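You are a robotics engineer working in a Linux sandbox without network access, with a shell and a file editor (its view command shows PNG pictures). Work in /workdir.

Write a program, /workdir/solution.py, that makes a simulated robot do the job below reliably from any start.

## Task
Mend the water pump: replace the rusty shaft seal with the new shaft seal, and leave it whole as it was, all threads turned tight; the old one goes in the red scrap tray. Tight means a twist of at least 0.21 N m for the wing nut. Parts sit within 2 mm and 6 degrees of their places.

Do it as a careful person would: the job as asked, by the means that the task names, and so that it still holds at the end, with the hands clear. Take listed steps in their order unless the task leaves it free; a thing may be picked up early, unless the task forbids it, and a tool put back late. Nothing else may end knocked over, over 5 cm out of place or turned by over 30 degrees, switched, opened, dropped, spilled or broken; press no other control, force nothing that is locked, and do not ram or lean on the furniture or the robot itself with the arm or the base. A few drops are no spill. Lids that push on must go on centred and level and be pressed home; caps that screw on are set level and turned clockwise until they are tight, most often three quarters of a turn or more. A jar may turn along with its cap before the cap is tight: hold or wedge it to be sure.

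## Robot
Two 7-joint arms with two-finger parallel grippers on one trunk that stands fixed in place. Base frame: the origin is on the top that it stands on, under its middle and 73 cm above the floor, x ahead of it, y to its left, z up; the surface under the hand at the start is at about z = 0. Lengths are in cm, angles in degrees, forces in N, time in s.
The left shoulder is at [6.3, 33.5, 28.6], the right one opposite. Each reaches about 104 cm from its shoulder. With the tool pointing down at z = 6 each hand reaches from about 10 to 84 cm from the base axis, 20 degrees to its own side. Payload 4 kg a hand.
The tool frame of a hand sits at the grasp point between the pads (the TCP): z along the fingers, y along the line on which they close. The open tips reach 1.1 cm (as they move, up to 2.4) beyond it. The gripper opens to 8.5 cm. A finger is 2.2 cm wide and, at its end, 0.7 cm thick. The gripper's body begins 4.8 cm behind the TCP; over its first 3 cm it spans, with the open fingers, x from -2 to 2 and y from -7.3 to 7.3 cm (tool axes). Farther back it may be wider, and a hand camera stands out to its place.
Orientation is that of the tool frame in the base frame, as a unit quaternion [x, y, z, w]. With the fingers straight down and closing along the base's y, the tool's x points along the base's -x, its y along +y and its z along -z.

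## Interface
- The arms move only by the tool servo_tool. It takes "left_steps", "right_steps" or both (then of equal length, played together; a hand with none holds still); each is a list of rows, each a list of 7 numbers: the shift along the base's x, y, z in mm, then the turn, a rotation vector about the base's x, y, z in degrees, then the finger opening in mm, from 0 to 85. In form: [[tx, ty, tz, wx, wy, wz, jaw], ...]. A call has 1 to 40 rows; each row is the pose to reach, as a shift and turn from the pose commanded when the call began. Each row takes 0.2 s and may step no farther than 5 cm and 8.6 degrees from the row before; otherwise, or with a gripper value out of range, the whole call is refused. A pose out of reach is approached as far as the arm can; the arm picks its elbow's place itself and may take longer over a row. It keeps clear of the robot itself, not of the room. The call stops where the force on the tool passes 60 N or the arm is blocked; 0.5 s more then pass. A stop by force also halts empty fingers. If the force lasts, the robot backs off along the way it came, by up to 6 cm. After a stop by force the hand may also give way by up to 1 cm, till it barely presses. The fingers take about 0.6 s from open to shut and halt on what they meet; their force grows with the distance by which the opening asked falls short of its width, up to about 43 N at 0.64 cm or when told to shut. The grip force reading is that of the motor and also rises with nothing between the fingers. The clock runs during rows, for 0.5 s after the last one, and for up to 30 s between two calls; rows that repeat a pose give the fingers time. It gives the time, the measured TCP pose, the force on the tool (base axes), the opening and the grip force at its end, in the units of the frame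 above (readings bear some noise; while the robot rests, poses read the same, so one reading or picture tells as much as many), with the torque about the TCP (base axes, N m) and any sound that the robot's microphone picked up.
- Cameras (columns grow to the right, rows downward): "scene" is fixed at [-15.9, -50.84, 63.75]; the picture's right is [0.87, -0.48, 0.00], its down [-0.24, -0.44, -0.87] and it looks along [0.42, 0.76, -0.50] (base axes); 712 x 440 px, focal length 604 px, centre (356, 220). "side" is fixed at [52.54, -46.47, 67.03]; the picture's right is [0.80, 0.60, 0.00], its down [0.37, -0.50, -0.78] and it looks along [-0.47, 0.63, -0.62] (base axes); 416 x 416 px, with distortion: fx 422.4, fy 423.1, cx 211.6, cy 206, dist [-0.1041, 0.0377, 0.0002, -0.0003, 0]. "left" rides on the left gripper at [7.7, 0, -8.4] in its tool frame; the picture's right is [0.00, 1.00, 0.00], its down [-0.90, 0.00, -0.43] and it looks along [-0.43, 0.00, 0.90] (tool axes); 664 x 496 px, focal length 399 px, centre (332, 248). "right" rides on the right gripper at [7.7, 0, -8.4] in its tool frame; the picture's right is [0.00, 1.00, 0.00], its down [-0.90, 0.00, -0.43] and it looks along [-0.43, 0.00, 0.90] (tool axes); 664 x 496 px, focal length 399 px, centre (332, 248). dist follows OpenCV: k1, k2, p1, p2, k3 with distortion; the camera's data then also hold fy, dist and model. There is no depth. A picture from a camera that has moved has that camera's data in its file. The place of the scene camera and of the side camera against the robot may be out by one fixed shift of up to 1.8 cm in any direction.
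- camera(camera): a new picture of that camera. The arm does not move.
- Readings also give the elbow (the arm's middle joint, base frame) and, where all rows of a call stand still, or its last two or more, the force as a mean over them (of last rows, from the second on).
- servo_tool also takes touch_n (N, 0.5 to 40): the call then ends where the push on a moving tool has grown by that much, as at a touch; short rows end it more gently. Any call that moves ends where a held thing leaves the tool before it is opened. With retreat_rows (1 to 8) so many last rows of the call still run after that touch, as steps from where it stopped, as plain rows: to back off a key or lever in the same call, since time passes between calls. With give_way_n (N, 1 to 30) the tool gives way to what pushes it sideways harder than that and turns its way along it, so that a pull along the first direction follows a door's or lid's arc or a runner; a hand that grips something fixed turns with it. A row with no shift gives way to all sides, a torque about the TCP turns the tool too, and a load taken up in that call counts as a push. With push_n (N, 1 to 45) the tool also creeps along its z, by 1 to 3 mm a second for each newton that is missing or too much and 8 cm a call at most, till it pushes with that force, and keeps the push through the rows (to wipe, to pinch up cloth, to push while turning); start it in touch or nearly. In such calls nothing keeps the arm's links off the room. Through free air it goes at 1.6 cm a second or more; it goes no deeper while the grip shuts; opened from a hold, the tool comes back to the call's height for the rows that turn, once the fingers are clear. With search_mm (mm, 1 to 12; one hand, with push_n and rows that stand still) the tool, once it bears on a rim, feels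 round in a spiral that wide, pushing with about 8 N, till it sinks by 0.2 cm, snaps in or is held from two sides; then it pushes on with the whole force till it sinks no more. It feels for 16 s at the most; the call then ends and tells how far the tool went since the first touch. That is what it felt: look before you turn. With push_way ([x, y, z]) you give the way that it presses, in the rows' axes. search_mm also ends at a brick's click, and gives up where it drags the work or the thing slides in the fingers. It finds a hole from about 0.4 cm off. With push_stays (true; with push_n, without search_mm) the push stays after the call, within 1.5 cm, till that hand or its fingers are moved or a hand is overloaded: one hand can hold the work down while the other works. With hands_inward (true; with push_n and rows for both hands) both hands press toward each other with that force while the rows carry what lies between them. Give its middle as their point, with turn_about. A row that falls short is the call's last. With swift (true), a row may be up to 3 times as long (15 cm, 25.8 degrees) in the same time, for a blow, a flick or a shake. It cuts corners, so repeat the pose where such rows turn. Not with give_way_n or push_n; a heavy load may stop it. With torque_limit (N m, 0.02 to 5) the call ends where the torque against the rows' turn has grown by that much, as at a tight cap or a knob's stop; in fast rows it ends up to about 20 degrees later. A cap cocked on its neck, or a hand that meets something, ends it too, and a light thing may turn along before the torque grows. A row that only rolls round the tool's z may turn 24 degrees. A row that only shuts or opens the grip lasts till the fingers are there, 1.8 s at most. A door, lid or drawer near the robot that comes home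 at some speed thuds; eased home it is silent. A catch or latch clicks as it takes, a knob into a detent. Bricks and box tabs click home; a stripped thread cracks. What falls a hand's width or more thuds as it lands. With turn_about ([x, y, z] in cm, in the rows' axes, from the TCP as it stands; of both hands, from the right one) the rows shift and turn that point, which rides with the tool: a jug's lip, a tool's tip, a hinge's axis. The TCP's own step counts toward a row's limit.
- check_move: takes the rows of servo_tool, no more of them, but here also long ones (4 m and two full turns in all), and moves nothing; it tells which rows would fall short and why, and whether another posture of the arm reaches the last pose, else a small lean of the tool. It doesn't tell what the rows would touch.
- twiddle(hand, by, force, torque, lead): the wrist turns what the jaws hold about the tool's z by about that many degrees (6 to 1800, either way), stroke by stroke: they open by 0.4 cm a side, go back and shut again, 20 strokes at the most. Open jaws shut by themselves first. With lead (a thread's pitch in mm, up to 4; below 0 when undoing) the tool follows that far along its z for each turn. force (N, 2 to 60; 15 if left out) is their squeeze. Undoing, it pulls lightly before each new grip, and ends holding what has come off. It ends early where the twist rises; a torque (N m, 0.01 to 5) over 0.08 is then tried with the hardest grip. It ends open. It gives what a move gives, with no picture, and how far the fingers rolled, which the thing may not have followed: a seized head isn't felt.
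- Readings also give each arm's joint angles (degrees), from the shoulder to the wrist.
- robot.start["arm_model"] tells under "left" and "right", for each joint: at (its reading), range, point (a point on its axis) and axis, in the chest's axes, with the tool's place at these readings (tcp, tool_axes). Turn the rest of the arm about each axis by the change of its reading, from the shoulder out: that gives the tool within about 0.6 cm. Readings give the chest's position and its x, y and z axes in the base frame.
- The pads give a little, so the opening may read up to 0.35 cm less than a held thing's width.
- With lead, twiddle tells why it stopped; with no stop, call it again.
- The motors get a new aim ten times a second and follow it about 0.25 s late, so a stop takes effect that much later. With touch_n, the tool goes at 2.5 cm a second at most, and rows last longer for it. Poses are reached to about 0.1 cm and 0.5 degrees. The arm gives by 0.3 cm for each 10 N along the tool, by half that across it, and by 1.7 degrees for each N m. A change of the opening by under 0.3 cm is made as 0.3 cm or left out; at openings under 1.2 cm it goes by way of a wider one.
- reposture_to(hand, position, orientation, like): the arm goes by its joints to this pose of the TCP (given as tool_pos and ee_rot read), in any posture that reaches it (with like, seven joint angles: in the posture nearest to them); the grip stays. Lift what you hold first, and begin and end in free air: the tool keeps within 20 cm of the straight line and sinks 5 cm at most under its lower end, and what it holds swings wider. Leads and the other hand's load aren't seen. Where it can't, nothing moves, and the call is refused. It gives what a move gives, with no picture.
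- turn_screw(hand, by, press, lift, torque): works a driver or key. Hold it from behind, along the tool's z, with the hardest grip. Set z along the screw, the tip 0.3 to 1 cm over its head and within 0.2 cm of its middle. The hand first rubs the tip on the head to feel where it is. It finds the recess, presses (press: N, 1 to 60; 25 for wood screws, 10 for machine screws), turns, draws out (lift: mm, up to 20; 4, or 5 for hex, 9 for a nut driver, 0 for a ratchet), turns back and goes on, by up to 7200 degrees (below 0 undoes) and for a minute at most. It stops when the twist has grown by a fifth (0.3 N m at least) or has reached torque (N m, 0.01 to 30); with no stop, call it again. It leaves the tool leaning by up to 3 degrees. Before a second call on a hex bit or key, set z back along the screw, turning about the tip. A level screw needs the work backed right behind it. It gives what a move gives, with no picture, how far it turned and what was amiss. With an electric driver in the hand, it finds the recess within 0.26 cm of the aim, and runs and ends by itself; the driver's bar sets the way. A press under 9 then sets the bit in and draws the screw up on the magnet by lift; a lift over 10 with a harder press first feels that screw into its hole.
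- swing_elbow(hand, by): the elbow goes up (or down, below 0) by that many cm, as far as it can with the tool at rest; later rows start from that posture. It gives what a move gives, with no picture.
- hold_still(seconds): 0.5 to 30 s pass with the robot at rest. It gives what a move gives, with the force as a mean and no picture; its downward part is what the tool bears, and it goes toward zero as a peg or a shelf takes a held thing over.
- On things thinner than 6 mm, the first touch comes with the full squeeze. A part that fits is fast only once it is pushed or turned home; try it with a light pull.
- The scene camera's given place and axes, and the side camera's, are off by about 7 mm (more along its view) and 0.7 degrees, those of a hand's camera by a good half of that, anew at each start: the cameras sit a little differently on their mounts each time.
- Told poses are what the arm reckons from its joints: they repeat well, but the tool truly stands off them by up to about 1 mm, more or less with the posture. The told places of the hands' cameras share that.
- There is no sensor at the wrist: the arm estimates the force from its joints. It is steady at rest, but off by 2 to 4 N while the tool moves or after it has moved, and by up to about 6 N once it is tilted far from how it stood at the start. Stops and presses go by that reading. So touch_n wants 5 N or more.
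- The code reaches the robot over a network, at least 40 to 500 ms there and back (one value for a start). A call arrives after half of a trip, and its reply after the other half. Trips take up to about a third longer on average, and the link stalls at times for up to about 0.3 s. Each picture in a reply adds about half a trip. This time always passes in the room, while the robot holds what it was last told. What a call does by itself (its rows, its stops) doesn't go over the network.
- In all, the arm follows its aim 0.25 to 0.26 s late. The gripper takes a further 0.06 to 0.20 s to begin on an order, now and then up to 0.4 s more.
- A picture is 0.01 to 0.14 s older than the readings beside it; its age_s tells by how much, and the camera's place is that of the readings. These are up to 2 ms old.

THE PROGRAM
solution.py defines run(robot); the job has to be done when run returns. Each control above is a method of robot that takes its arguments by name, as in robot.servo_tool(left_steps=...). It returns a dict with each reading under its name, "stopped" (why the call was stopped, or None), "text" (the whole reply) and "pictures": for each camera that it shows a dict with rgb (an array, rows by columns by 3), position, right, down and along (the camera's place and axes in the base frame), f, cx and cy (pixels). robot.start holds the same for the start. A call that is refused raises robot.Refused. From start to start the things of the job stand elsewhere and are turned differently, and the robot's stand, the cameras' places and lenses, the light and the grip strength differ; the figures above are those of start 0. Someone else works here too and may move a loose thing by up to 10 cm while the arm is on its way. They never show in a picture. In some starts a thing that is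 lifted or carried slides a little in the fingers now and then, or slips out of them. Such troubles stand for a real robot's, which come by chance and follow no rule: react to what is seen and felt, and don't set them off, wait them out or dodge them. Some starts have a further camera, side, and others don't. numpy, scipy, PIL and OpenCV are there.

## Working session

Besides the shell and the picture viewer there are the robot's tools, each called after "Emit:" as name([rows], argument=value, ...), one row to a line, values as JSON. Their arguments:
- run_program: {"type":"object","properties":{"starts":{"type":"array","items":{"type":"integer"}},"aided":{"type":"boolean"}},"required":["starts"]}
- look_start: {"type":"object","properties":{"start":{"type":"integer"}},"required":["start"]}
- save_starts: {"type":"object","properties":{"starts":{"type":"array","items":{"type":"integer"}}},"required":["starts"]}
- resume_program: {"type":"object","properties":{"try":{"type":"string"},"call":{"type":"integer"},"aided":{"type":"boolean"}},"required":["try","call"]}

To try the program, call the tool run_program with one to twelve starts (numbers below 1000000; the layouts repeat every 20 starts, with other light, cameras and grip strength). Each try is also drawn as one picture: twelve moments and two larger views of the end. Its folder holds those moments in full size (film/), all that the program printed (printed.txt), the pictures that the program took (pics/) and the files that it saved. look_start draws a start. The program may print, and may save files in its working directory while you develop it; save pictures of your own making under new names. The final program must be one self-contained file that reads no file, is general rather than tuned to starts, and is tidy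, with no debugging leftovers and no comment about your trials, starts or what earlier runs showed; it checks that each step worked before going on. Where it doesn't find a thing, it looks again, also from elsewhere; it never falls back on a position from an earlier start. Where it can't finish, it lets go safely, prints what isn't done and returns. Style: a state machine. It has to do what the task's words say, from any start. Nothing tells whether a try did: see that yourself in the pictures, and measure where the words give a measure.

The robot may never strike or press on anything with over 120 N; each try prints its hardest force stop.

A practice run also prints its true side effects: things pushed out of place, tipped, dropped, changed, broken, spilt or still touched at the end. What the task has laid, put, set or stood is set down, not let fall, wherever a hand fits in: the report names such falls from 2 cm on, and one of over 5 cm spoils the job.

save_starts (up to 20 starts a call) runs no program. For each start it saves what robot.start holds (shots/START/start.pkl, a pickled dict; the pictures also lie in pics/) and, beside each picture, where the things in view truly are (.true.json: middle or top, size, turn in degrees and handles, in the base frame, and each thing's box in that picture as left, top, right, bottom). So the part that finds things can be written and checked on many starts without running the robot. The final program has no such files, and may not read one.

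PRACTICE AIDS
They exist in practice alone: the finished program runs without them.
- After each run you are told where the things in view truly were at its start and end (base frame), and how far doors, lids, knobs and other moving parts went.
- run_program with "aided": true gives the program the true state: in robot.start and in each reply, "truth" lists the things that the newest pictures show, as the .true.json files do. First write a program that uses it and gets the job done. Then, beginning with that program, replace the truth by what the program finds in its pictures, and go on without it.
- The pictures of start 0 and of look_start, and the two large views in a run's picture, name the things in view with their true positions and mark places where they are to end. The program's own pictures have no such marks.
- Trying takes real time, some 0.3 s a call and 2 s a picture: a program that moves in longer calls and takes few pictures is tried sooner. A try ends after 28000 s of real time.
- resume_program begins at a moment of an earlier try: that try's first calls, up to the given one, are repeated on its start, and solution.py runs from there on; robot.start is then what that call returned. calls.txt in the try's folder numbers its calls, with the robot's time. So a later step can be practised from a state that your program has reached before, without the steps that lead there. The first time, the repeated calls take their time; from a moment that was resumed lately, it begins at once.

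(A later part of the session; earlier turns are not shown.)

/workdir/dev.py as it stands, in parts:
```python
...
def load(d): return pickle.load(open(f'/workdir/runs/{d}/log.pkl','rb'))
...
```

```bash
cd /workdir && cat src/f_plan.py
```

```text
# ------------------------------------------------------------------ planning

HOVER = 5.0
AHEAD = (25, 5, 34)
RISES = sorted(((a, b) for a in (0, 3, 7, 12, 17, 23, 30) for b in (0, 3, 7, 12, 17, 23, 30)), key=sum)


def opening(thing):
    return thing.kind.width + 1.3


def grasps(thing, tilt):
    """Tool poses, in the thing's frame, that take it with the hand leant by tilt."""
    kind, lean = thing.kind, np.radians(abs(tilt))
    depth = (kind.pinch - kind.tips - 1.0 * np.sin(lean)) / np.cos(lean)
    back = Pose(UP * (depth - tip_reach(kind.width)))
    yaws = (0, 180) if kind.shape is NUT else np.arange(0, 360, 22.5)
    return [tool_pose(UP * kind.pinch, yaw, t) @ back for yaw in yaws for t in {tilt, -tilt}]


class Planner:
    """Finds poses and ways that keep an arm clear of everything. One arm works at a time."""

    def __init__(self, arms, scene):
        self.arms, self.scene = arms, scene

    def other(self, arm):
        return self.arms[self.arms[0] is arm]

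    def rest_pose(self, arm):
        """High up beside the robot, with the narrow side of the shoulder toward the pump."""
        away = -arm.sign * np.clip(abs(heading(arm.shoulder - self.scene.pump.t)), 85, 135)
        return tool_pose(arm.shoulder + turn("z", away) @ (34, 0, 15), away + 180)

    def gaps(self, arm, tools, width, but=None, load=None):
        """For each tool pose, the gaps round the hand, the forearm and a body in the hand."""
        balls = hand_balls(width)
        if load:
            corners = load[1](load[0].corners[::4])
            balls = np.vstack([balls, np.c_[corners, np.zeros(len(corners))]])
        points = np.array([np.vstack([tool(balls[:, :3]), np.linspace(*arm.links(arm.posture(tool))[1:], 5)])
                           for tool in tools])
        idle = self.other(arm)
        resting = upright(*idle.shoulder[:2], 0, self.rest_pose(idle).yaw)
        bodies = self.scene.bodies(but, (MOUNTED, LOOSE)) + [(RESTING_ARM, resting), (BACKGROUND, Pose())]
        return np.minimum(distance_to(bodies, points, 9), points[..., 2]) - np.r_[balls[:, 3], [5.5] * 5]

    def crowding(self, arm, tool, thing, rise=HOVER, margin=0.0):
        """How tight it is for the hand to come down on the thing there; infinite if it can't."""
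        tools = [tool.raised(h) for h in np.linspace(0, rise, 4)]
        if not (arm.reaches(tools[0]) and arm.reaches(tools[-1])):
            return np.inf
        gaps = self.gaps(arm, tools, opening(thing), thing).min(0)
        return np.exp(-gaps / 1.2).sum() if gaps.min() > 0.08 and gaps[FINGER_BALLS:].min() > margin else np.inf

    def way(self, arm, start, goal, load, margin):
        """A free way, straight up, across and straight down: the poses across, or None."""
        least = min(self.gaps(arm, [start, goal], arm.width, load=load).min() - 0.1, 0.1)
        ahead = np.array(AHEAD) * (1, -arm.sign, 1)
        for detour in ([], [tool_pose(ahead, start.yaw), tool_pose(ahead, goal.yaw)]):
            for up, down in RISES:
                stops = [start.raised(up), *detour, goal.raised(down)]
                if all(arm.reaches(tool) for tool in stops[up == 0:]):
                    across = stops[:1] + [tool for pair in zip(stops, stops[1:]) for tool in arm.arc(*pair)]
                    ends = line(start, stops[0], 2) + line(stops[-1], goal, 2)
                    if (self.gaps(arm, across[::2] + stops, arm.width, load=load).min() > margin
                            and self.gaps(arm, ends, arm.width, load=load).min() > least):
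                        return across
        return None

    def travel(self, arm, goal, load=None):
        """Moves the hand to the goal, up and over what is in the way."""
        idle = self.other(arm)
        if np.linalg.norm(idle.pose.t - self.rest_pose(idle).t) > 5:
            idle.swing(self.rest_pose(idle))
        across = next(filter(None, (self.way(arm, arm.pose, goal, load, m) for m in (1.8, 0.9, 0.05))), None)
        if not across:
            raise Setback("there is no free way")
        arm.glide(*across)
        arm.swing(across[-1])
        if across[-1].t[2] > goal.t[2] + 0.1:
            arm.glide(goal)

    def lookouts(self, arm, point, distance, but=None):
        """Free tool poses from which the camera has the point in sight, the nearest first."""
        back = Pose(-CAMERA_MOUNT(UP * distance))
        tools = [tool_pose(point, yaw, tilt) @ back for yaw in range(0, 360, 15) for tilt in (0, 15)]
        tools = [tool for tool in tools if arm.reaches(tool)
                 and self.gaps(arm, [tool], WIDE_OPEN).min() > 2
                 and in_sight(tool(CAMERA_MOUNT.t), np.array([point]), self.scene.bodies(but))[0]]
        return sorted(tools, key=lambda tool: arm.effort(arm.pose, tool))

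    def landing(self, arm, thing, grasp, goals):
        """The first of the goals at which the thing can be let go from that grasp, or None."""
        poses = [pose for group in goals
                 for pose in sorted(group, key=lambda p: arm.effort(thing.pose @ grasp, p @ grasp))]
        return next((pose for margin in (2.0, 0.0) for pose in poses
                     if np.isfinite(self.crowding(arm, pose @ grasp, thing, HOVER + 3, margin))), None)

    def transfer(self, arm, thing, goals, tilt, shunned):
        """A grasp that takes the thing from where it is to one of the goals, or None."""
        options = []
        for grasp in grasps(thing, tilt):
            tool = thing.pose @ grasp
            if any(arm is a and np.linalg.norm(spin_of(tool.R @ t.R.T)) < 20 and apart(tool.t, t.t) < 2
                   for a, t in shunned):
                continue
            cost = self.crowding(arm, tool, thing) + arm.effort(arm.pose, tool) / 400
            eye, top = tool.raised(HOVER)(CAMERA_MOUNT.t), thing.pose([UP * thing.kind.pinch])
            if np.isfinite(cost) and (thing.state == MOUNTED or in_sight(eye, top, self.scene.bodies(thing))[0]):
                options.append((-cost, grasp))
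        return next((g for _, g in best(options, len(options)) if self.landing(arm, thing, g, goals)), None)

    def sweep(self, arm, nut):
        """The least and greatest yaw between which the hand can turn to and fro over a nut."""
        point = (self.scene.pump @ nut.seat).t + UP * 3.3
        yaws = heading(point - arm.shoulder) + np.arange(12.5, 350, 5)
        tools = [tool_pose(point, yaw) for yaw in yaws]
        free = (self.gaps(arm, tools, opening(nut), nut).min(1) > 0.05) & [arm.reaches(t) for t in tools]
        for n in range(39, 31, -1):
            firsts = [i for i in range(len(yaws) - n) if free[i:i + n + 1].all()]
            if firsts:
                i = firsts[len(firsts) // 2]
                return yaws[i], yaws[i + n]
        return None
```

```bash
cd /workdir && cat src/g_job.py
```

```text
# ------------------------------------------------------------ the state machine

TO_BENCH, TO_TRAY, TO_PUMP = "bench", "tray", "pump"
OVERVIEWS = [((27, 16.5, 47), 0), ((30, 22, 50), 25), ((20, 14, 50), -20)]
PITCH, THREAD_TURNS = 0.1, 6
THREAD_TOP = NUT_SEAT + PITCH * THREAD_TURNS

# The fingers turn a wing nut like a spanner: SPANNER_GAP apart, with the wings between them.
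# The wings then pry them open with about 30 N for each N m of twist.
SPANNER_GAP, SPANNER_PLAY, SPANNER_HEIGHT = 1.2, 19.0, 3.55
SEATED_SQUEEZE, TIGHT_SQUEEZE = 3.0, 14.5
TIGHT_TWIST = 0.21


class Job:
    """Each state is a method that returns the next one."""

    def __init__(self, robot):
        self.robot = robot
        self.arms = [Arm(robot, "left"), Arm(robot, "right")]
        self.scene = Scene()
        self.planner = Planner(self.arms, self.scene)
        self.arm = self.main_arm = self.arms[0]
        self.thing = self.target = self.grasp = self.goal = None
        self.overviews, self.shunned, self.tries = [], [], Counter()

    def run(self):
        state = self.survey
        while state:
            try:
                state = state()
            except (Setback, self.robot.Refused) as trouble:
                print(f"{state.__name__}: {trouble}")
                state = self.recover if state != self.let_go else self.report
            except Stuck as trouble:
                print(f"Giving up: {trouble}.")
                state = self.let_go

    def count(self, what, limit):
        """Keeps a step from being tried without end."""
        self.tries[what] += 1
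        if self.tries[what] > limit:
            raise Stuck(f"could not {what}")
        return self.tries[what]

    def look(self):
        view = self.arm.look()
        return view, self.scene.review(view) if self.arm.lens.calibrated else []

    def use(self, arm):
        """Makes this the working arm."""
        if arm is not self.arm:
            self.planner.travel(self.arm, self.planner.rest_pose(self.arm))
            self.arm = arm
        if not arm.lens.calibrated:
            self.calibrate()

    def calibrate(self):
        """Finds the working camera's true place, and the pump's, from views all round the pump."""
        arm, scene = self.arm, self.scene
        views = [view for view in self.overviews if view.lens is arm.lens]
        for k, offset in enumerate(((-3, 3), (3, -3), (-3, -3), (3, 3))):
            point = scene.pump((*offset, 24.5))
            wanted = heading(point - arm.shoulder) - arm.sign * (50 + 85 * k)
            tools = [tool_pose(point + UP * h, wanted + d) for d in (0, 20, -20, 40, -40) for h in (0, 6)]
            free = [t for t in tools if arm.reaches(t) and self.planner.gaps(arm, [t], arm.width).min() > 2.5]
            if free:
                self.planner.travel(arm, free[0])
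                views.append(arm.look())
        arm.lens.offset = np.mean([view.offset for view in views], 0)
        scene.shift_pump(fit(views, scene.assembly(), scene.pump, (1, 1, 0, 0, 0, 5), span=1.5, lens=arm.lens))
        if sum(view.edge_score(scene.assembly()) > 0.45 for view in views) < 3:
            raise Setback("the pictures of the pump do not agree")
        arm.lens.calibrated = True
        for view in views:
            scene.review(view)

    # ---- finding things

    def survey(self):
        """Looks over the bench with both hands and finds the pump."""
        (x, y, z), yaw = OVERVIEWS[self.count("find the pump", len(OVERVIEWS)) - 1]
        scene = self.scene
        for arm in self.arms:
            arm.swing(tool_pose((x, -arm.sign * y, z), arm.sign * yaw, 15))
        views = [arm.look() for arm in self.arms]
        self.overviews += views
        scene.leaflet = find_leaflet(self.overviews)
        found = best(f for view in views for f in detect(view, KINDS["pump"], scene.fixtures()))
        if not found or found[0][0] < SURE:
            return self.survey
        pump = found[0][1]
        scene.place_pump(upright(*pump.t[:2], 0, pump.yaw))
        for view in self.overviews:
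            scene.note_bench(view)
        self.arm = self.main_arm = min(self.arms, key=lambda arm: abs(apart(arm.shoulder, pump.t) - 48))
        self.calibrate()
        return self.choose

    def search(self):
        """Looks for a missing thing: round where it was, then all over the bench."""
        thing, scene = self.thing, self.scene
        self.count(f"find the {thing.name}", 6)
        self.arm.set_jaw(WIDE_OPEN)
        places = [scene.pump((x, y, 0))[:2] for x, y in ((-4, -13), (-4, 13), (-13, 0), (11, 0))]
        places = [thing.pose.t[:2]] * 3 + places if thing.pose else places
        places += [(x, y) for x in (30, 5) for y in (-25, 25)] + [(40, 0), (25, 42), (25, -42)]
        used = []
        for place in places:
            point = np.r_[place, 1.0]
            for arm in (self.arm, self.planner.other(self.arm)):
                tools = [tool for distance in (34, 26) for tool in self.planner.lookouts(arm, point, distance)
                         if all(apart(tool(CAMERA_MOUNT.t), eye) > 10 for eye in used)]
                if tools:
                    self.use(arm)
                    self.planner.travel(arm, tools[0])
                    used.append(self.look()[0].pose.t)
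                    break
            if thing.state != MISSING:
                return self.choose
        raise Stuck(f"could not find the {thing.name}")

    # ---- deciding

    def choose(self):
        """Takes the next step from the state that the pump is in."""
        scene = self.scene
        if scene.old_seal.state == MOUNTED:
            stack = (*scene.nuts, scene.cover, scene.impeller, scene.old_seal)
            self.thing = next(thing for thing in stack if thing.state == MOUNTED)
            self.target = TO_TRAY if self.thing is scene.old_seal else TO_BENCH
        elif not scene.scrapped():
            self.thing, self.target = scene.old_seal, TO_TRAY
        elif scene.unfinished():
            self.thing, self.target = scene.unfinished()[0], TO_PUMP
        else:
            return self.withdraw
        if self.target == TO_TRAY and scene.tray.state == MISSING:
            self.thing = scene.tray
        if self.thing.state == MISSING:
            return self.search
        if self.thing.state == MOUNTED and self.target == TO_PUMP:
            return self.tighten if self.thing.threaded else self.start_thread
        return self.undo if self.thing.threaded else self.plan

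    def goals(self, arm):
        """Groups of poses in which the thing may end, the better groups first."""
        scene, thing, yaws = self.scene, self.thing, range(0, 360, 20)
        if self.target == TO_BENCH:
            return [[upright(*spot, 0, yaw) for yaw in yaws] for spot in scene.free_spots(thing, arm)]
        if self.target == TO_TRAY:
            return [[scene.tray.pose @ upright(x, 0, TRAY_FLOOR, yaw) for yaw in yaws] for x in (0, 2.5, -2.5)]
        seat = scene.pump @ thing.seat
        if thing in scene.nuts:
            sweep = self.planner.sweep(arm, thing)
            return [[upright(*seat.t, sweep[1] - back + half) for half in (0, 180)] for back in (10, 50) if sweep]
        return [[seat.turned(yaw) for yaw in yaws]] if thing.kind.period == 0 else [[seat]]

    def plan(self):
        """Picks an arm and a grasp; if none takes the thing all the way, it goes by the bench."""
        thing, target = self.thing, self.target
        self.count(f"bring the {thing.name} to the {target}", 12)
        arms = (self.main_arm, self.planner.other(self.main_arm))
        options = [(target, arm, tilt) for arm in arms for tilt in (0, 15, 30)]
        if target == TO_PUMP:
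            options = options[:2] + [(TO_BENCH, arm, tilt) for tilt in (0, 15, 30, 45) for arm in arms]
        for self.target, arm, tilt in options:
            self.grasp = self.planner.transfer(arm, thing, self.goals(self.main_arm), tilt, self.shunned)
            if self.grasp:
                self.use(arm)
                return self.approach
        raise Stuck(f"no hand can get at the {thing.name}")

    # ---- moving a thing

    def approach(self):
        """Goes over the thing and makes sure that it is still there."""
        arm, thing = self.arm, self.thing
        tool = thing.pose @ self.grasp
        self.shunned.append((arm, tool))
        arm.set_jaw(opening(thing))
        self.planner.travel(arm, tool.raised(HOVER))
        view, shown = self.look()
        if thing.state == MOUNTED:
            self.scene.inspect(view, thing)
        elif thing not in shown:
            return self.choose
        self.shunned.pop()
        now = thing.pose @ self.grasp
        if apart(now.t, tool.t) > 1 or np.linalg.norm(spin_of(now.R @ tool.R.T)) > 20:
            return self.choose
        return self.take if np.isfinite(self.planner.crowding(arm, now, thing)) else self.choose

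    def take(self):
        """Closes on the thing and lifts it clear."""
        arm, thing = self.arm, self.thing
        tool = thing.pose @ self.grasp
        self.shunned.append((arm, tool))
        arm.glide(tool.raised(HOVER - 1.5))
        if arm.feel(tool.t[2], 10) > 0.2:
            raise Setback(f"the fingers met something over the {thing.name}")
        arm.set_jaw(0)
        if abs(arm.width - thing.kind.width) > 0.35:
            raise Setback(f"the fingers did not get the {thing.name}")
        self.shunned.pop()
        if thing.state == MOUNTED and arm.feel(tool.t[2] + thing.pin_top - thing.pose.t[2] + 0.5, 15) > 0.3:
            if arm.width > 1:
                arm.glide(tool)
                thing.threaded = thing in self.scene.nuts
                raise Setback(f"the {thing.name} does not come off")
        thing.state = HELD
        arm.glide(arm.pose.raised(2.2), step=1)
        return self.carry

    def check_hold(self, view):
        """Measures how the thing sits in the fingers."""
        thing, tool = self.thing, view.tool
        others, expected = self.scene.bodies(thing), tool @ self.grasp.inverse()
        guesses = [expected.turned(yaw) for yaw in ((0, -7, 7) if thing.kind.period else (0,))]
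        (score, thing.pose), (slid, pose) = (
            best(settle(view, thing.kind, guess, freedom, others, span, tool.R) for guess in guesses)[0]
            for freedom, span in ((GRIPPED, 0.3), (SLID, 1.2)))
        if slid > score + 0.06:
            score, thing.pose = slid, pose
        if score > SURE - 0.15:
            self.grasp = thing.pose.inverse() @ tool
        return score > SURE - 0.15

    def carry(self):
        """Brings the thing over its goal, and there looks at both."""
        arm, thing, scene = self.arm, self.thing, self.scene
        self.count(f"carry the {thing.name}", 20)
        thing.pose = arm.pose @ self.grasp.inverse()
        if arm.width < 0.2:
            raise Setback(f"the {thing.name} has slipped out")
        self.goal = self.planner.landing(arm, thing, self.grasp, self.goals(self.main_arm))
        if not self.goal:
            self.target = TO_BENCH
            return self.carry
        rise = thing.pin_top - self.goal.t[2] + 2.2 if self.target == TO_PUMP else HOVER
        tray = scene.tray.pose
        self.planner.travel(arm, (self.goal @ self.grasp).raised(rise), (thing.kind.shape, self.grasp.inverse()))
        if arm.width < 0.2:
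            return self.carry
        view = arm.look()
        if not self.check_hold(view) and self.target == TO_PUMP:
            self.target = TO_BENCH
            return self.carry
        if self.target == TO_PUMP:
            scene.refit_pump(view)
            self.goal = Pose((scene.pump @ thing.seat).t, self.goal.R)
            return self.mount
        scene.review(view)
        if self.target == TO_TRAY:
            if scene.tray.state == MISSING:
                self.target = TO_BENCH
            return self.set_down if self.target == TO_TRAY and apart(tray.t, scene.tray.pose.t) < 0.7 else self.carry
        room = distance_to(scene.bodies(thing), self.goal(thing.kind.shape.corners), 1).min()
        return self.set_down if room > 0.5 and self.planner.landing(arm, thing, self.grasp, [[self.goal]]) else self.carry

    def release(self, state):
        arm, thing = self.arm, self.thing
        thing.pose, thing.state = self.goal, state
        arm.set_jaw(opening(thing))
        arm.glide(arm.pose.raised(HOVER), step=1.7)

    def set_down(self):
        """Lowers the thing till it stands, and lets go."""
        arm, tool = self.arm, self.goal @ self.grasp
        arm.glide(tool.raised(HOVER - 1.5))
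        if all(arm.feel(tool.t[2] - 0.8, force) > 1.5 for force in (6, 9)):
            raise Setback(f"something is under the {self.thing.name}")
        self.release(LOOSE)
        self.look()
        return self.choose

    def mount(self):
        """Slips the thing over its shaft or studs and presses it home."""
        arm, thing, scene = self.arm, self.thing, self.scene
        if thing in scene.nuts:
            self.goal = self.goal.at_height(THREAD_TOP)
        tool = self.goal @ self.grasp
        above = tool.raised(thing.pin_top - self.goal.t[2] + 0.8)
        arm.glide(above, step=0.8)
        if arm.feel(tool.t[2] - 0.5, 7) > 0.9:
            arm.find_hole()
        if arm.pose.t[2] > tool.t[2] + 0.4:
            arm.glide(arm.pose.at_height(above.t[2] + 1.4), step=0.8)
            return self.carry
        if thing is scene.new_seal:
            arm.feel(tool.t[2] - 1.5, 24)
        self.release(MOUNTED)
        if abs(scene.inspect(arm.look(), thing) - self.goal.t[2]) > 0.2:
            raise Stuck(f"the {thing.name} is not on its seat")
        return self.choose

    # ---- the wing nuts

    def over_nut(self, way, across):
        """Goes over the nut, ready to turn it that way. Gives the hand's yaw and where it has to stop."""
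        arm, nut = self.main_arm, self.thing
        self.use(arm)
        sweep = self.planner.sweep(arm, nut)
        if not sweep:
            raise Stuck(f"there is no room to turn the {nut.name}")
        first, last = sweep[::way]

        def aligned():
            return first + way * (way * (nut.pose.yaw + across - first) % 180)

        arm.set_jaw(opening(nut))
        self.planner.travel(arm, tool_pose(nut.pose.t + UP * (HOVER + 2.5), aligned()))
        self.scene.inspect(arm.look(), nut)
        arm.roll(aligned() - (first + wrap(arm.pose.yaw - first - way * 90) + way * 90))
        arm.glide(tool_pose(nut.pose.t + UP * (HOVER + 0.5), aligned()))
        return aligned(), first, last

    def fit_spanner(self, way):
        yaw, first, last = self.over_nut(way, 90 + way * 10)
        if self.arm.feel(self.thing.pose.t[2] + SPANNER_HEIGHT, 10) > 0.2:
            raise Setback(f"the fingers met something over the {self.thing.name}")
        return last - yaw, way * min(abs(last - first), 170 + SPANNER_PLAY)

    def drive(self, angle, **options):
        """Turns the spanner by the angle, following the thread. Tells how much of it is left."""
        arm, nut = self.arm, self.thing
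        start = arm.pose
        arm.roll(angle, PITCH * angle / 380, None if arm.jaw == SPANNER_GAP else SPANNER_GAP, **options)
        left = angle / 2 - wrap(arm.pose.yaw - start.yaw - angle / 2)
        nut.pose = upright(*nut.pose.t[:2], arm.pose.t[2] - SPANNER_HEIGHT,
                           arm.pose.yaw - 90 - np.sign(angle) * SPANNER_PLAY)
        return left

    def leave_nut(self):
        """Lets go of the nut and tells the height of its foot."""
        self.arm.set_jaw(opening(self.thing))
        self.arm.glide(self.arm.pose.raised(HOVER - 1), step=2)
        return self.scene.inspect(self.arm.look(), self.thing)

    def undo(self):
        """Turns a nut off its thread; it stays loose on the stud."""
        arm, nut = self.arm, self.thing
        self.count(f"undo the {nut.name}", 5)
        angle, stroke = self.fit_spanner(1)
        nut.tight = False
        needed = 360 * max(THREAD_TOP - nut.pose.t[2], 0) / PITCH + 180
        for _ in range(60):
            left = self.drive(angle)
            needed -= angle - left
            angle = left
            if left < 10:
                if needed < 0:
                    break
                top = THREAD_TOP + SPANNER_HEIGHT
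                arm.roll(left - stroke, min(top - arm.pose.t[2], 0), opening(nut))
                needed, angle = needed + stroke - 180, stroke
        nut.threaded = self.leave_nut() < THREAD_TOP - 0.15
        return self.choose

    def start_thread(self):
        """Presses a nut lightly on its thread and turns it in."""
        arm, nut = self.arm, self.thing
        self.count(f"start the {nut.name} on its thread", 5)
        yaw, _, last = self.over_nut(-1, 0)
        if arm.feel((nut.pose @ grasps(nut, 0)[0]).t[2], 10) > 0.2:
            raise Setback(f"the fingers met something over the {nut.name}")
        arm.set_jaw(0)
        arm.glide(arm.pose.raised(-0.08))
        arm.roll(last - yaw, -0.07)
        nut.pose = upright(*nut.pose.t, arm.pose.yaw)
        nut.threaded = True
        self.leave_nut()
        return self.run_down

    def run_down(self):
        """Spins a started nut down to about a turn over its seat."""
        arm, nut = self.arm, self.thing
        angle, stroke = self.fit_spanner(-1)
        for k in range(2 * THREAD_TURNS - 2):
            if k:
                arm.roll(-stroke, 0, opening(nut))
            if self.drive(stroke if k else angle, torque_limit=0.5) < -5 or arm.squeeze > SEATED_SQUEEZE:
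                break
        nut.threaded = self.leave_nut() < THREAD_TOP - 0.02 * k
        return self.choose

    def tighten(self):
        """Turns a nut on in small steps till its twist pries the fingers hard enough."""
        arm, nut = self.arm, self.thing
        self.count(f"tighten the {nut.name}", 6)
        angle, stroke = self.fit_spanner(-1)
        arm.set_jaw(SPANNER_GAP)
        for _ in range(90):
            if arm.squeeze >= TIGHT_SQUEEZE:
                break
            if angle > -3:
                arm.roll(angle - stroke, 0, opening(nut))
                arm.set_jaw(SPANNER_GAP)
                angle = stroke
            step = max(angle, -4 if arm.squeeze > SEATED_SQUEEZE else -18)
            angle -= step - self.drive(step)
        firm, loaded = arm.squeeze >= TIGHT_SQUEEZE, arm.twist()
        arm.set_jaw(opening(nut))
        twist, height = loaded - arm.twist(), self.leave_nut()
        print(f"The {nut.name} took a twist of {twist:.2f} N m.")
        nut.threaded = height < THREAD_TOP - 0.1
        nut.tight = firm and twist > TIGHT_TWIST and height < NUT_SEAT + 0.2
        return self.choose

    # ---- setbacks and the end

    def recover(self):
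        """Backs off after a setback and takes stock of the hand."""
        self.count("get past the setbacks", 30)
        arm, thing = self.arm, self.thing
        if not self.main_arm.lens.calibrated:
            return self.survey
        if thing and thing.state == HELD:
            arm.set_jaw(0)
            thing.pose = arm.pose @ self.grasp.inverse()
            if arm.width > 0.2:
                arm.glide(arm.pose.raised(3), step=1)
                return self.carry
            thing.state = MISSING
        arm.set_jaw(max(arm.jaw, opening(thing)) if thing else WIDE_OPEN)
        arm.glide(arm.pose.raised(HOVER if arm.pose.t[2] < 22 else 0), step=1.7)
        self.look()
        return self.choose

    def let_go(self):
        """Sets down what the hand still holds, and takes the hand away."""
        arm, thing = self.arm, self.thing
        if thing and thing.state == HELD:
            spots = self.scene.free_spots(thing, arm)
            tools = [tool_pose((*spot, 14), arm.pose.yaw + yaw) for spot in spots for yaw in (0, 90, 180, 270)]
            for tool in [tool for tool in tools if arm.reaches(tool)][:1]:
                self.planner.travel(arm, tool, (thing.kind.shape, self.grasp.inverse()))
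            arm.feel(2.5, 7)
        arm.set_jaw(min(arm.width + 2.5, WIDE_OPEN))
        arm.feel(max(arm.pose.t[2], 26), 15)
        return self.report

    def withdraw(self):
        self.arm.feel(32, 15)
        return self.report

    def report(self):
        scene = self.scene
        left = [f"the {thing.name} is not " + ("tight" if thing.state == MOUNTED else "on the pump")
                for thing in scene.unfinished()]
        left += ["the rusty seal is not in the scrap tray"] * (not scene.scrapped())
        print("Not done: " + "; ".join(left) + "." if left else "The pump is mended.")


def run(robot):
    Job(robot).run()
```

```bash
cd /workdir && cat build.py harness.py ed.py mock.py replay.py pl.sh; ls; ls runs 2>/dev/null | tail -30
```

```text
"""build.py final | dev [extra.py ...] [@run:call]"""
import sys,glob,re,pickle,base64
def source(): return ''.join(open(f).read() for f in sorted(glob.glob('/workdir/src/*.py')))
def dev_source():
    s=source();job=s[s.index('class Job'):]
    names=re.findall(r'    def (\w+)\(self\):',job)
    states=[n for n in names if re.search(r'self\.%s\b(?!\()'%n,job)]
    return s+'\nSTATES=%r\n'%states+open('/workdir/harness.py').read()
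if __name__=='__main__':
    s=source() if sys.argv[1]=='final' else dev_source()
    for a in sys.argv[2:]:
        if a[0]=='@':
            run,n=a[1:].split(':');s+="\nCFG['snap']=%r\n"%base64.b64encode(pickle.dumps(pickle.load(open(f'/workdir/runs/{run}/log.pkl','rb'))['snaps'][int(n)]))
        else: s+='\n'+(open(a).read() if a.endswith('.py') else a)+'\n'
    open('/workdir/solution.py','w').write(s);exec(s,{'__name__':'x'});print(len(s.split('\n')),'lines')

# ======== dev harness (not part of the final program)
import pickle as _pk, time as _tm, traceback as _tb, base64 as _b64, zlib as _zl, io as _io
np.set_printoptions(suppress=True,precision=2,linewidth=200)
CFG=dict(stop=None,snap=None,hook=None)
_S=dict(n=0,t=0,log=[],snaps={},truth=None,pic=0,last=None)
def _fp(p): return 'None' if p is None else '(%.2f %.2f %.2f y%.1f l%.1f)'%(*p.t,wrap(p.yaw),p.lean)
class _Proxy:
    def __init__(s,robot): s._r=robot;s.start=robot.start;s.Refused=robot.Refused
    def __getattr__(s,name):
        def call(**k):
            _S['n']+=1
            try: r=getattr(s._r,name)(**k)
            except s.Refused as e:
                _S['log'].append((name,k,str(e)));print('   !! refused',name,str(e)[:300]);raise
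            q={a:b for a,b in r.items() if a!='pictures'};q['pictures']={c:{a:b for a,b in p.items() if a!='rgb'} for c,p in (r.get('pictures') or {}).items()}
            _S['log'].append((name,k,q));_S['t']=r.get('t',_S['t'])
            if name=='camera': _S['truth']=r.get('truth');_S['pic']+=1
            else:
                ex=[l for l in r['text'].split('\n') if l and not l.startswith(('t:','left_','right_','chest')) and 'allow a turn' not in l and 'changed by as much as was asked' not in l]
                if ex: print('   >> #%d'%_S['n'],name,' | '.join(ex)[:330])
            return r
        return call
class _P(_pk.Pickler):
    def persistent_id(s,o):
        if isinstance(o,_Proxy): return ('robot',)
        if isinstance(o,View): return ('none',)
        if isinstance(o,Kind): return ('kind',[k for k,v in KINDS.items() if v is o][0])
        if isinstance(o,type) and globals().get(o.__name__) is o and o.__name__!='Counter': return ('cls',o.__name__)
        if isinstance(o,np.ndarray) and o.ndim==3: return ('none',)
def _dump(job):
    f=_io.BytesIO();_P(f).dump(job);return _zl.compress(f.getvalue())
def _undump(b,robot):
    class U(_pk.Unpickler):
        def persistent_load(s,i): return {'robot':lambda:robot,'none':lambda:None,'kind':lambda:KINDS[i[1]],'cls':lambda:globals()[i[1]]}[i[0]]()
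    job=U(_io.BytesIO(_zl.decompress(b))).load();job.overviews=[];return job
_TN={'cover':'cover','impeller':'impeller','rusty seal':'rusty','new seal':'new shaft','scrap tray':'tray'}
def _true(thing):
    T=[t for t in _S['truth'] or [] if _TN.get(thing.name,'nut') in t['name'] and 'centre' in t]
    if not T or thing.pose is None: return ''
    c=thing.pose((thing.kind.shape.low+thing.kind.shape.high)/2);t=min(T,key=lambda t:np.linalg.norm(c-t['centre']))
    return 'err %s ty%.0f tl%s'%(c-t['centre'],wrap(t['yaw']+90),t['tilt'])
def _wrap(cls,name,before=None,after=None):
    f=getattr(cls,name)
    def g(*a,**k):
        m=before(*a,**k) if before else None
        r=f(*a,**k)
        if after: after(r,m,*a,**k)
        return r
    g.__name__=name;setattr(cls,name,g)
class _Stop(BaseException): pass
def _state(name):
    def before(job):
        print('[%s] #%d t%.0f cpu%.0f'%(name,_S['n'],_S['t'],_tm.process_time()),job.arm.side,job.thing and job.thing.name,job.target,_fp(job.arm.pose),'w%.2f'%job.arm.width)
        _S['snaps'].setdefault(_S['n'],(name,_S['pic'],_dump(job)))
        if CFG['stop'] and CFG['stop'](name,job): raise _Stop()
    _wrap(Job,name,before)
import inspect as _in
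for _n in STATES: _state(_n)
def _rv(shown,m,scene,view,*a):
    for t,(st,p) in zip(scene.things,m):
        if t.state!=st or (p is not None and np.linalg.norm(p.t-t.pose.t)>.25): print('   pic%d review'%(_S['pic']-1),t.name,st,'->',t.state,_fp(t.pose),'s%.2f'%view.score(t.kind,t.pose,scene.bodies(t)),_true(t))
_wrap(Scene,'review',lambda s,*a:[(t.state,t.pose) for t in s.things],_rv)
_wrap(Scene,'inspect',None,lambda r,m,s,v,t:print('   pic%d inspect'%(_S['pic']-1),t.name,_fp(t.pose),'s%.2f'%v.score(t.kind,t.pose,s.bodies(t)),_true(t)))
_wrap(Job,'check_hold',lambda j,v:v.tool@j.grasp.inverse(),lambda r,m,j,v:print('   pic%d hold'%(_S['pic']-1),r,_fp(j.thing.pose),'slid',(j.thing.middle-m(j.thing.kind.middle))@v.tool.R,spin_of(j.thing.pose.R@m.R.T)@v.tool.R,'s%.2f'%v.score(j.thing.kind,j.thing.pose,j.scene.bodies(j.thing)),_true(j.thing)))
_wrap(Job,'calibrate',None,lambda r,m,j:print('   calibrated',j.arm.side,_fp(j.scene.pump),j.arm.lens.error.t,spin_of(j.arm.lens.error.R),'leaflet',_fp(j.scene.leaflet)))
_wrap(Arm,'feel',None,lambda r,m,a,z,f:r>.01 and print('   feel short %.2f at z %.2f'%(r,a.pose.t[2]),a.reading('contact_force')))
_wrap(Job,'drive',None,lambda r,m,j,a,**k:(j.arm.squeeze>2.5 or abs(r)>1) and print('   drive %.0f left %.0f g%.1f'%(a,r,j.arm.squeeze),j.arm.reading('torque')[2],j.arm.reading('contact_force')))
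def run(robot):
    robot=_Proxy(robot)
    try:
        if CFG['snap']:
            name,_,b=_pk.loads(_b64.b64decode(CFG['snap']));job=_undump(b,robot);state=getattr(job,name)
        else: job=Job(robot);state=None
        if CFG['hook']: state=CFG['hook'](job) or state
        if state: job.survey=state
        job.run()
    except _Stop: print('dev stop')
    except Exception: print(_tb.format_exc())
    finally:
        if not CFG.get('offline'):
            _pk.dump(dict(start={k:v for k,v in robot.start.items() if k!='pictures'},log=_S['log'],snaps=_S['snaps']),open('log.pkl','wb'));print('\n'*2000)
def sub(f,a,b):
    f=f if '/' in f or f.endswith('.py') else [g for g in __import__('glob').glob('/workdir/src/%s_*.py'%f)][0]
    s=open(f).read();assert s.count(a)==1,(f,s.count(a),a);open(f,'w').write(s.replace(a,b))
import os;os.environ['OMP_NUM_THREADS']=os.environ['OPENBLAS_NUM_THREADS']='1'
from dev import *
import json,sys
def layout(s):
    T=json.load(open('/workdir/layouts.json'))[str(s)];T.setdefault('red scrap tray',dict(centre=[30,12],yaw=20));return T
class Robot:
    class Refused(Exception): pass
    def __init__(s):
        s.p={'left':tool_pose((35,13,44),0),'right':tool_pose((33,-17,43),0)};s.w={'left':8.5,'right':8.5};s.t=0;s.g=0;s.start=s.r()
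    def r(s,stopped=None):
        d=dict(stopped=stopped,t=s.t,text='')
        for h in s.p: d.update({h+'_tool_pos':s.p[h].t,h+'_ee_rot':Rotation.from_matrix(s.p[h].R).as_quat(),h+'_width':s.w[h],h+'_grasp_force':s.g})
        return d
    def reposture_to(s,hand,position,orientation,like):
        s.p[hand]=Pose(position,Rotation.from_quat(orientation).as_matrix());s.t+=1.5;return s.r()
    def check_move(s,**k): return {'text':'every row is in reach'}
    def servo_tool(s,**k):
        h='left' if 'left_steps' in k else 'right';rows=np.array(k[h+'_steps']);assert 1<=len(rows)<=40
        d=np.diff(np.vstack([np.zeros(7),rows]),axis=0);assert np.linalg.norm(d[:,:3],axis=1).max()<=50
        R=[np.eye(3)]+[spin(r[3:6]) for r in rows];a=max(np.linalg.norm(spin_of(x@y.T)) for x,y in zip(R,R[1:]))
        assert a<=8.6 or (a<24 and abs(rows[:,3:5]).max()==0),a
        p=s.p[h];s.p[h]=Pose(p.t+rows[-1,:3]/10,R[-1]@p.R);s.t+=.2*len(rows)+.8;j=s.job
        s.w[h]=rows[-1,6]/10 or getattr(j.grasp,'width',j.thing.kind.width);f=sys._getframe();names=[]
        while f: names.append(f.f_code.co_name);f=f.f_back
        s.g=s.g+.5 if 'tighten' in names else 0
        if 'touch_n' in k and j.thing.state==HELD and rows[-1,2]<0: s.p[h]=s.p[h].at_height((j.goal@j.grasp).t[2]);return s.r('touch')
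        return s.r()
class FV:
    def __init__(s,arm): s.tool=arm.pose;s.pose=arm.pose@CAMERA_MOUNT
Arm.look=lambda a:FV(a)
Scene.review=lambda s,v,*a:s.those(LOOSE)
Scene.refit_pump=lambda *a:None
def _i(s,v,t): t.pose=t.pose.at_height(min(t.pose.t[2],14.7));return 14.1 if sys._getframe(2).f_code.co_name=='tighten' else t.pose.t[2]
Scene.inspect=_i
Job.check_hold=lambda j,v:True
Job.calibrate=lambda j:setattr(j.arm.lens,'calibrated',True)
_rel=Job.release
def rel(j,st):
    t=j.goal@j.grasp;j.trace.append('%s>%s(%s %.0f,%.0f y%.0f t%.0f)'%(j.thing.name[:3],j.target[0],j.arm.side[0],*j.goal.t[:2],wrap(t.yaw),180-t.lean));_rel(j,st)
Job.release=rel
def make(s):
    T=layout(s);r=Robot();j=r.job=Job(r);sc=j.scene;j.trace=[]
    c=T['pump cover']['centre'];sc.place_pump(upright(round(c[0]+1.2),c[1]))
    t=T['leaflet'];sc.leaflet=upright(*t['centre'][:2],0,t['yaw']+90)@Pose((-9.3,0,0))
    t=T['red scrap tray'];sc.tray.pose=upright(*t['centre'][:2],0,t['yaw']);sc.tray.state=LOOSE
    t=T.get('new shaft seal',{'centre':[30,-28]});sc.new_seal.pose=upright(*t['centre'][:2]);sc.new_seal.state=LOOSE
    sc.bench=(abs(MAP[...,1])<47)&(MAP[...,0]>2)&(MAP[...,0]<42)
    j.arm=j.main_arm=min(j.arms,key=lambda arm:abs(apart(arm.shoulder,sc.pump.t)-48));j.arm.lens.calibrated=True
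    j.survey=j.choose
    return j
if __name__=='__main__':
    for s in map(int,sys.argv[1:]):
        j=make(s);t=time.time();sc=j.scene
        print(s,sc.pump.t[:2],sc.new_seal.pose.t[:2],[np.round(j.planner.sweep(j.arm,n) or 0) for n in sc.nuts],end=' ')
        j.run();print('   ',' '.join(j.trace),'t%.0f cpu%.0f'%(j.robot.t,time.time()-t))
"""replay.py run [run...]: runs the present source on a recorded log, as long as the calls agree"""
import os;os.environ['OMP_NUM_THREADS']=os.environ['OPENBLAS_NUM_THREADS']='1'
import sys,pickle,glob,time,build
from mont import mont
exec(build.dev_source());CFG['offline']=True
class Replay:
    class Refused(Exception): pass
    def __init__(s,d,n=0):
        s.d=pickle.load(open(f'/workdir/runs/{d}/log.pkl','rb'));s.log=s.d['log'];s.n=n
        s.files=[f for f in sorted(glob.glob(f'/workdir/runs/{d}/pics/*.png'),key=lambda f:int(os.path.basename(f).split('_')[0])) if '/000_' not in f]
        s.start=next((r for k,a,r in s.log[:n][::-1] if k not in('camera','check_move') and isinstance(r,dict)),s.d['start'])
    def __getattr__(s,name):
        def call(**k):
            if s.n>=len(s.log) or s.log[s.n][0]!=name: print('replay ends at',s.n,name);raise _Stop()
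            r=s.log[s.n][2];s.n+=1
            if isinstance(r,str): raise s.Refused(r)
            if name=='camera':
                s.file=s.files[sum(l[0]=='camera' for l in s.log[:s.n])-1];s.raw=r['pictures'][k['camera']]['rgb']=cv2.imread(s.file)[...,::-1]
            return r
        return call
def at(d,n):
    """job at the snapshot n"""
    r=Replay(d,n);name,pic,b=r.d['snaps'][n];_S['n']=n;_S['pic']=pic;j=_undump(b,_Proxy(r));j.rep=r;return j,name
def next_view(j,skip=0):
    r=j.rep
    for _ in range(skip+1):
        while r.log[r.n][0]!='camera':
            if isinstance(r.log[r.n][2],dict) and r.log[r.n][0]!='check_move':
                for a in j.arms: a.reply=r.log[r.n][2]
            r.n+=1
        v=[a for a in j.arms if a.side==r.log[r.n][1]['camera']][0].look()
    v.raw=r.raw;v.file=r.file;return v
def draw(v,bodies,others=(),sc=3,half=70):
    c=v.project(bodies[0][1].t).astype(int);x0,y0=np.clip(c-half,0,v.size-2*half)
    im=cv2.resize(v.raw[y0:y0+2*half,x0:x0+2*half,::-1],None,fx=sc,fy=sc,interpolation=cv2.INTER_CUBIC)
    for q in (v.visible_edges(bodies,list(others))[1]+.5-(x0,y0))*sc-.5: cv2.circle(im,(int(round(q[0])),int(round(q[1]))),1,(255,0,255),-1)
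    return im
__all__=[k for k in globals() if not k.startswith('__')]
if __name__=='__main__':
    for d in sys.argv[1:]:
        print('=====',d);_S.update(n=0,pic=0)
        if ':' in d:
            j,name=at(d.split(':')[0],int(d.split(':')[1]));j.survey=getattr(j,name)
            try: j.run()
            except _Stop: pass
        else: run(Replay(d))
#!/bin/bash
# compact log
grep . runs/$1/printed.txt | grep -v '^\[\(choose\|plan\)\]' | sed -e 's/; the commanded pose is now the measured one//; s/servo_tool //; s/ cpu[0-9]*//; s/ wing nut/ nut/; s/ l180.0//; s/ (left hand)//; s/the left tool went since the first touch/went/' | cut -c1-${2:-170}
build.py
calls.py
dev.py
ed.py
harness.py
layouts.json
layouts.py
lens0.pkl
lib1.py
lv.py
mock.py
mont.py
odd.py
old
pics
pl.sh
replay.py
runs
shots
solution.py
src
start0
t3.py
t4.py
t5.py
t6.py
t7.py
t8.py
tq.py
v
015_start7
015_start8
015_start9
016_start1
016_start2
016_start7
017_start0
017_start10
017_start11
017_start12
017_start14
017_start17
017_start19
017_start3
017_start4
017_start5
017_start8
017_start9
018_start1004
018_start101
018_start127
018_start20011
018_start22
018_start300009
018_start33
018_start5005
018_start55
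018_start76
018_start777777
018_start98
```

```bash
cd /workdir && cat t5.py dev.py odd.py mont.py; ls shots/6 shots/6/pics runs/018_start1004 runs/018_start1004/film; cat layouts.json | python3 -c "
import json,sys
d=json.load(sys.stdin)
for k,v in d.items(): print(k,{n[:6]:[round(x) for x in t['centre'][:2]] for n,t in v.items() if n in('pump cover','new shaft seal','red scrap tray','leaflet')})"
```

```text
from mock import *
j=make(6);sc=j.scene;th=sc.new_seal;arm=j.arms[0]
for off in (0,1):
  if off:
    for t in (*sc.nuts,sc.cover,sc.impeller,sc.old_seal): t.state=MISSING
  for side in (0,5,-5,10,-10):
    o=[]
    for tilt in range(-20,21,5):
        for yaw in range(0,360,5):
            tool=Pose(th.middle,tool_pose((0,0,0),yaw,tilt).R@turn('x',side))@Pose((0,0,-1.9));tools=[tool@Pose((0,0,-h)) for h in (0,2.5,5)]
            if arm.reaches(tool):
                G=j.planner.gaps(arm,tools,opening(th),th).min(0);o.append((round(G[4:].min(),1),G[4:].argmin()+4,yaw,tilt))
    print(off,side,'|'.join(' '.join(map(str,x)) for x in sorted(o)[::-1][:6]))
import glob,pickle,time
exec(''.join(open(f).read() for f in sorted(glob.glob('/workdir/src/*.py'))))
from mont import mont
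np.set_printoptions(suppress=True,precision=3,linewidth=200)
def load(d): return pickle.load(open(f'/workdir/runs/{d}/log.pkl','rb'))
def draw(v,raw,bodies,crop,sc=3,others=()):
    im=cv2.resize(raw[crop[1]:crop[3],crop[0]:crop[2],::-1],None,fx=sc,fy=sc,interpolation=cv2.INTER_CUBIC)
    for i,(s,p) in enumerate(bodies):
        _,px,_=v.visible_edges(s,p,[b for j,b in enumerate(bodies) if j!=i]+list(others))
        for q in (px+.5-crop[:2])*sc-.5: cv2.circle(im,(int(round(q[0])),int(round(q[1]))),1,(255,0,255),-1)
    return im
import sys,re,glob,os
num=lambda s:[float(x) for x in re.findall(r'-?\d+\.?\d*',s)]
for d in sorted(sum((glob.glob(f'/workdir/runs/{a}') for a in sys.argv[1:]),[]),key=lambda d:num(d)):
    T=[l for l in open(d+'/printed.txt').read().split('\n') if l];st='';o=[];tw=[];seen={}
    for l in T:
        l=l.replace('; the commanded pose is now the measured one','').replace(' wing nut',' nut').replace('servo_tool ','').replace('the left tool went since the first touch','went').strip();show=True
        if l[0]=='[':
            st=l.split()[0]+l.split()[1];show=l.startswith(('[search','[let_go'))
            l=l.split('(')[0]
        elif 'took a twist' in l: tw+=num(l);show=False
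        elif ' hold ' in l:
            a=num(l.split('slid')[1]);show='False' in l or max(map(abs,a[:3]))>.16 or max(map(abs,a[3:5]))>1.5 or a[6]<.6 or len(a)>11 and (a[11]>2 or max(map(abs,a[7:10]))>.17)
            l=re.sub(r'\(.*?\) ','',l)
        elif ' inspect ' in l: a=num(l.split(')')[1]);show=a[0]<.55 or max(map(abs,a[1:4]),default=0)>.19
        elif l.startswith('feel'): show=num(l)[0]>1.0 and not (1.35<num(l)[0]<1.65 and num(l)[1]<14)
        elif l.startswith('drive'): show=abs(num(l)[1])>2 and 'undo' not in st or num(l)[2]>19
        elif l.startswith(('calibrated','The pump is m')) or 'survey' in st and 'missing -> loose' in l or 'undo' in st and 'held thing' in l: show=False
        if show: o.append('   '+st+' '+re.sub(' +',' ',l)[:150])
    print(os.path.basename(d),tw,T[-1][:60]);[print(x) for x in o[:int(os.environ.get("N",14))]]
import sys,cv2,numpy as np
def mont(files,out,cols=2,scale=1.0,crop=None):
    ims=[]
    for f in files:
        im=cv2.imread(f) if isinstance(f,str) else f
        if crop: im=im[crop[1]:crop[3],crop[0]:crop[2]]
        im=cv2.resize(im,None,fx=scale,fy=scale,interpolation=cv2.INTER_CUBIC if scale>1 else cv2.INTER_AREA)
        if isinstance(f,str): cv2.putText(im,f[-34:],(3,12),0,0.4,(255,0,255),1)
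        ims.append(im)
    h=max(i.shape[0] for i in ims);w=max(i.shape[1] for i in ims)
    rows=(len(ims)+cols-1)//cols
    M=np.zeros((rows*h,cols*w,3),np.uint8)
    for k,i in enumerate(ims): M[k//cols*h:k//cols*h+i.shape[0],k%cols*w:k%cols*w+i.shape[1]]=i
    cv2.imwrite(out,M)
if __name__=='__main__':
    out=sys.argv[1];cols=int(sys.argv[2]);sc=float(sys.argv[3]);a=sys.argv[4:];crop=None
    if ',' in a[0]: crop=[int(x) for x in a[0].split(',')];a=a[1:]
    mont(a,out,cols,sc,crop)
runs/018_start1004:
calls.txt
film
film.png
log.pkl
pics
printed.txt
solution.py

runs/018_start1004/film:
00_0s.png
01_45s.png
02_88s.png
03_125s.png
04_182s.png
05_231s.png
06_331s.png
07_412s.png
08_575s.png
09_712s.png
10_933s.png
11_995s.png

shots/6:
pics
start.pkl

shots/6/pics:
000_left.json
000_left.png
000_left.true.json
000_right.json
000_right.png
000_right.true.json
000_scene.json
000_scene.png
000_scene.true.json
000_side.json
000_side.png
000_side.true.json
0 {'new sh': [28, 6], 'pump c': [23, -7], 'leafle': [43, 6], 'red sc': [24, 16]}
1 {'new sh': [32, 10], 'pump c': [23, -7], 'leafle': [51, -14], 'red sc': [14, 12]}
2 {'new sh': [13, -3], 'pump c': [28, -12], 'red sc': [33, 19], 'leafle': [54, -14]}
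3 {'new sh': [24, -18], 'pump c': [28, -2], 'leafle': [56, -2], 'red sc': [24, 21]}
4 {'new sh': [30, 4], 'pump c': [23, -7], 'leafle': [49, -10], 'red sc': [15, 10]}
5 {'new sh': [29, -1], 'pump c': [23, -12], 'leafle': [49, -1], 'red sc': [18, 17]}
6 {'new sh': [15, -26], 'pump c': [18, -17], 'leafle': [42, -20], 'red sc': [17, 3]}
7 {'new sh': [4, -16], 'pump c': [18, -17], 'leafle': [46, -19], 'red sc': [14, 13]}
8 {'new sh': [27, 6], 'pump c': [23, -7], 'leafle': [45, 5], 'red sc': [12, 16]}
9 {'new sh': [16, 11], 'pump c': [28, -12], 'leafle': [54, -13], 'red sc': [34, 9]}
10 {'new sh': [34, 8], 'pump c': [28, -7], 'leafle': [52, 7], 'red sc': [14, 13]}
11 {'new sh': [27, -27], 'pump c': [28, -12], 'leafle': [57, -13], 'red sc': [17, 12]}
12 {'new sh': [33, -28], 'pump c': [23, -17], 'leafle': [52, -25], 'red sc': [24, 4]}
13 {'new sh': [25, -26], 'pump c': [23, -12], 'leafle': [51, -20], 'red sc': [21, 7]}
14 {'new sh': [32, 8], 'pump c': [23, -7], 'leafle': [46, -15], 'red sc': [35, 22]}
15 {'new sh': [30, -30], 'pump c': [28, -17], 'leafle': [54, -7], 'red sc': [23, 9]}
16 {'new sh': [38, -6], 'pump c': [28, -12], 'leafle': [57, -18], 'red sc': [30, 10]}
17 {'new sh': [14, -15], 'pump c': [28, -12], 'leafle': [57, 1]}
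18 {'new sh': [18, -6], 'pump c': [28, -17], 'leafle': [59, -9]}
19 {'new sh': [6, -16], 'pump c': [18, -12], 'leafle': [46, -6]}
```

```bash
cd /workdir && python3 mont.py v/a.png 2 1.0 shots/6/pics/000_scene.png shots/6/pics/000_side.png shots/6/pics/000_right.png runs/018_start1004/film/05_231s.png && python3 -c "
import cv2;print(cv2.imread('v/a.png').shape)"; ls runs/018_start1004/pics | grep png | tr '\n' ' '
```

```text
(992, 1424, 3)
000_left.png 000_right.png 000_scene.png 000_side.png 004_left.png 005_right.png 011_left.png 015_left.png 019_left.png 023_left.png 029_left.png 074_left.png 079_left.png 090_left.png 095_left.png 133_left.png 137_left.png 147_left.png 153_left.png 158_left.png 168_left.png 173_left.png 178_left.png 186_left.png 192_left.png 197_left.png 207_left.png 212_left.png 219_left.png 227_left.png 235_left.png 239_left.png 247_left.png 253_left.png 258_left.png 267_left.png 272_left.png 276_left.png 279_left.png 282_left.png 286_left.png 289_left.png 292_left.png 295_left.png 298_left.png 303_left.png 313_right.png 316_right.png 319_right.png 322_right.png 325_right.png 335_left.png 342_left.png 352_right.png 360_right.png 365_right.png 369_right.png 376_right.png 381_right.png 390_left.png 396_left.png 407_right.png 414_right.png 419_right.png 428_left.png 
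```

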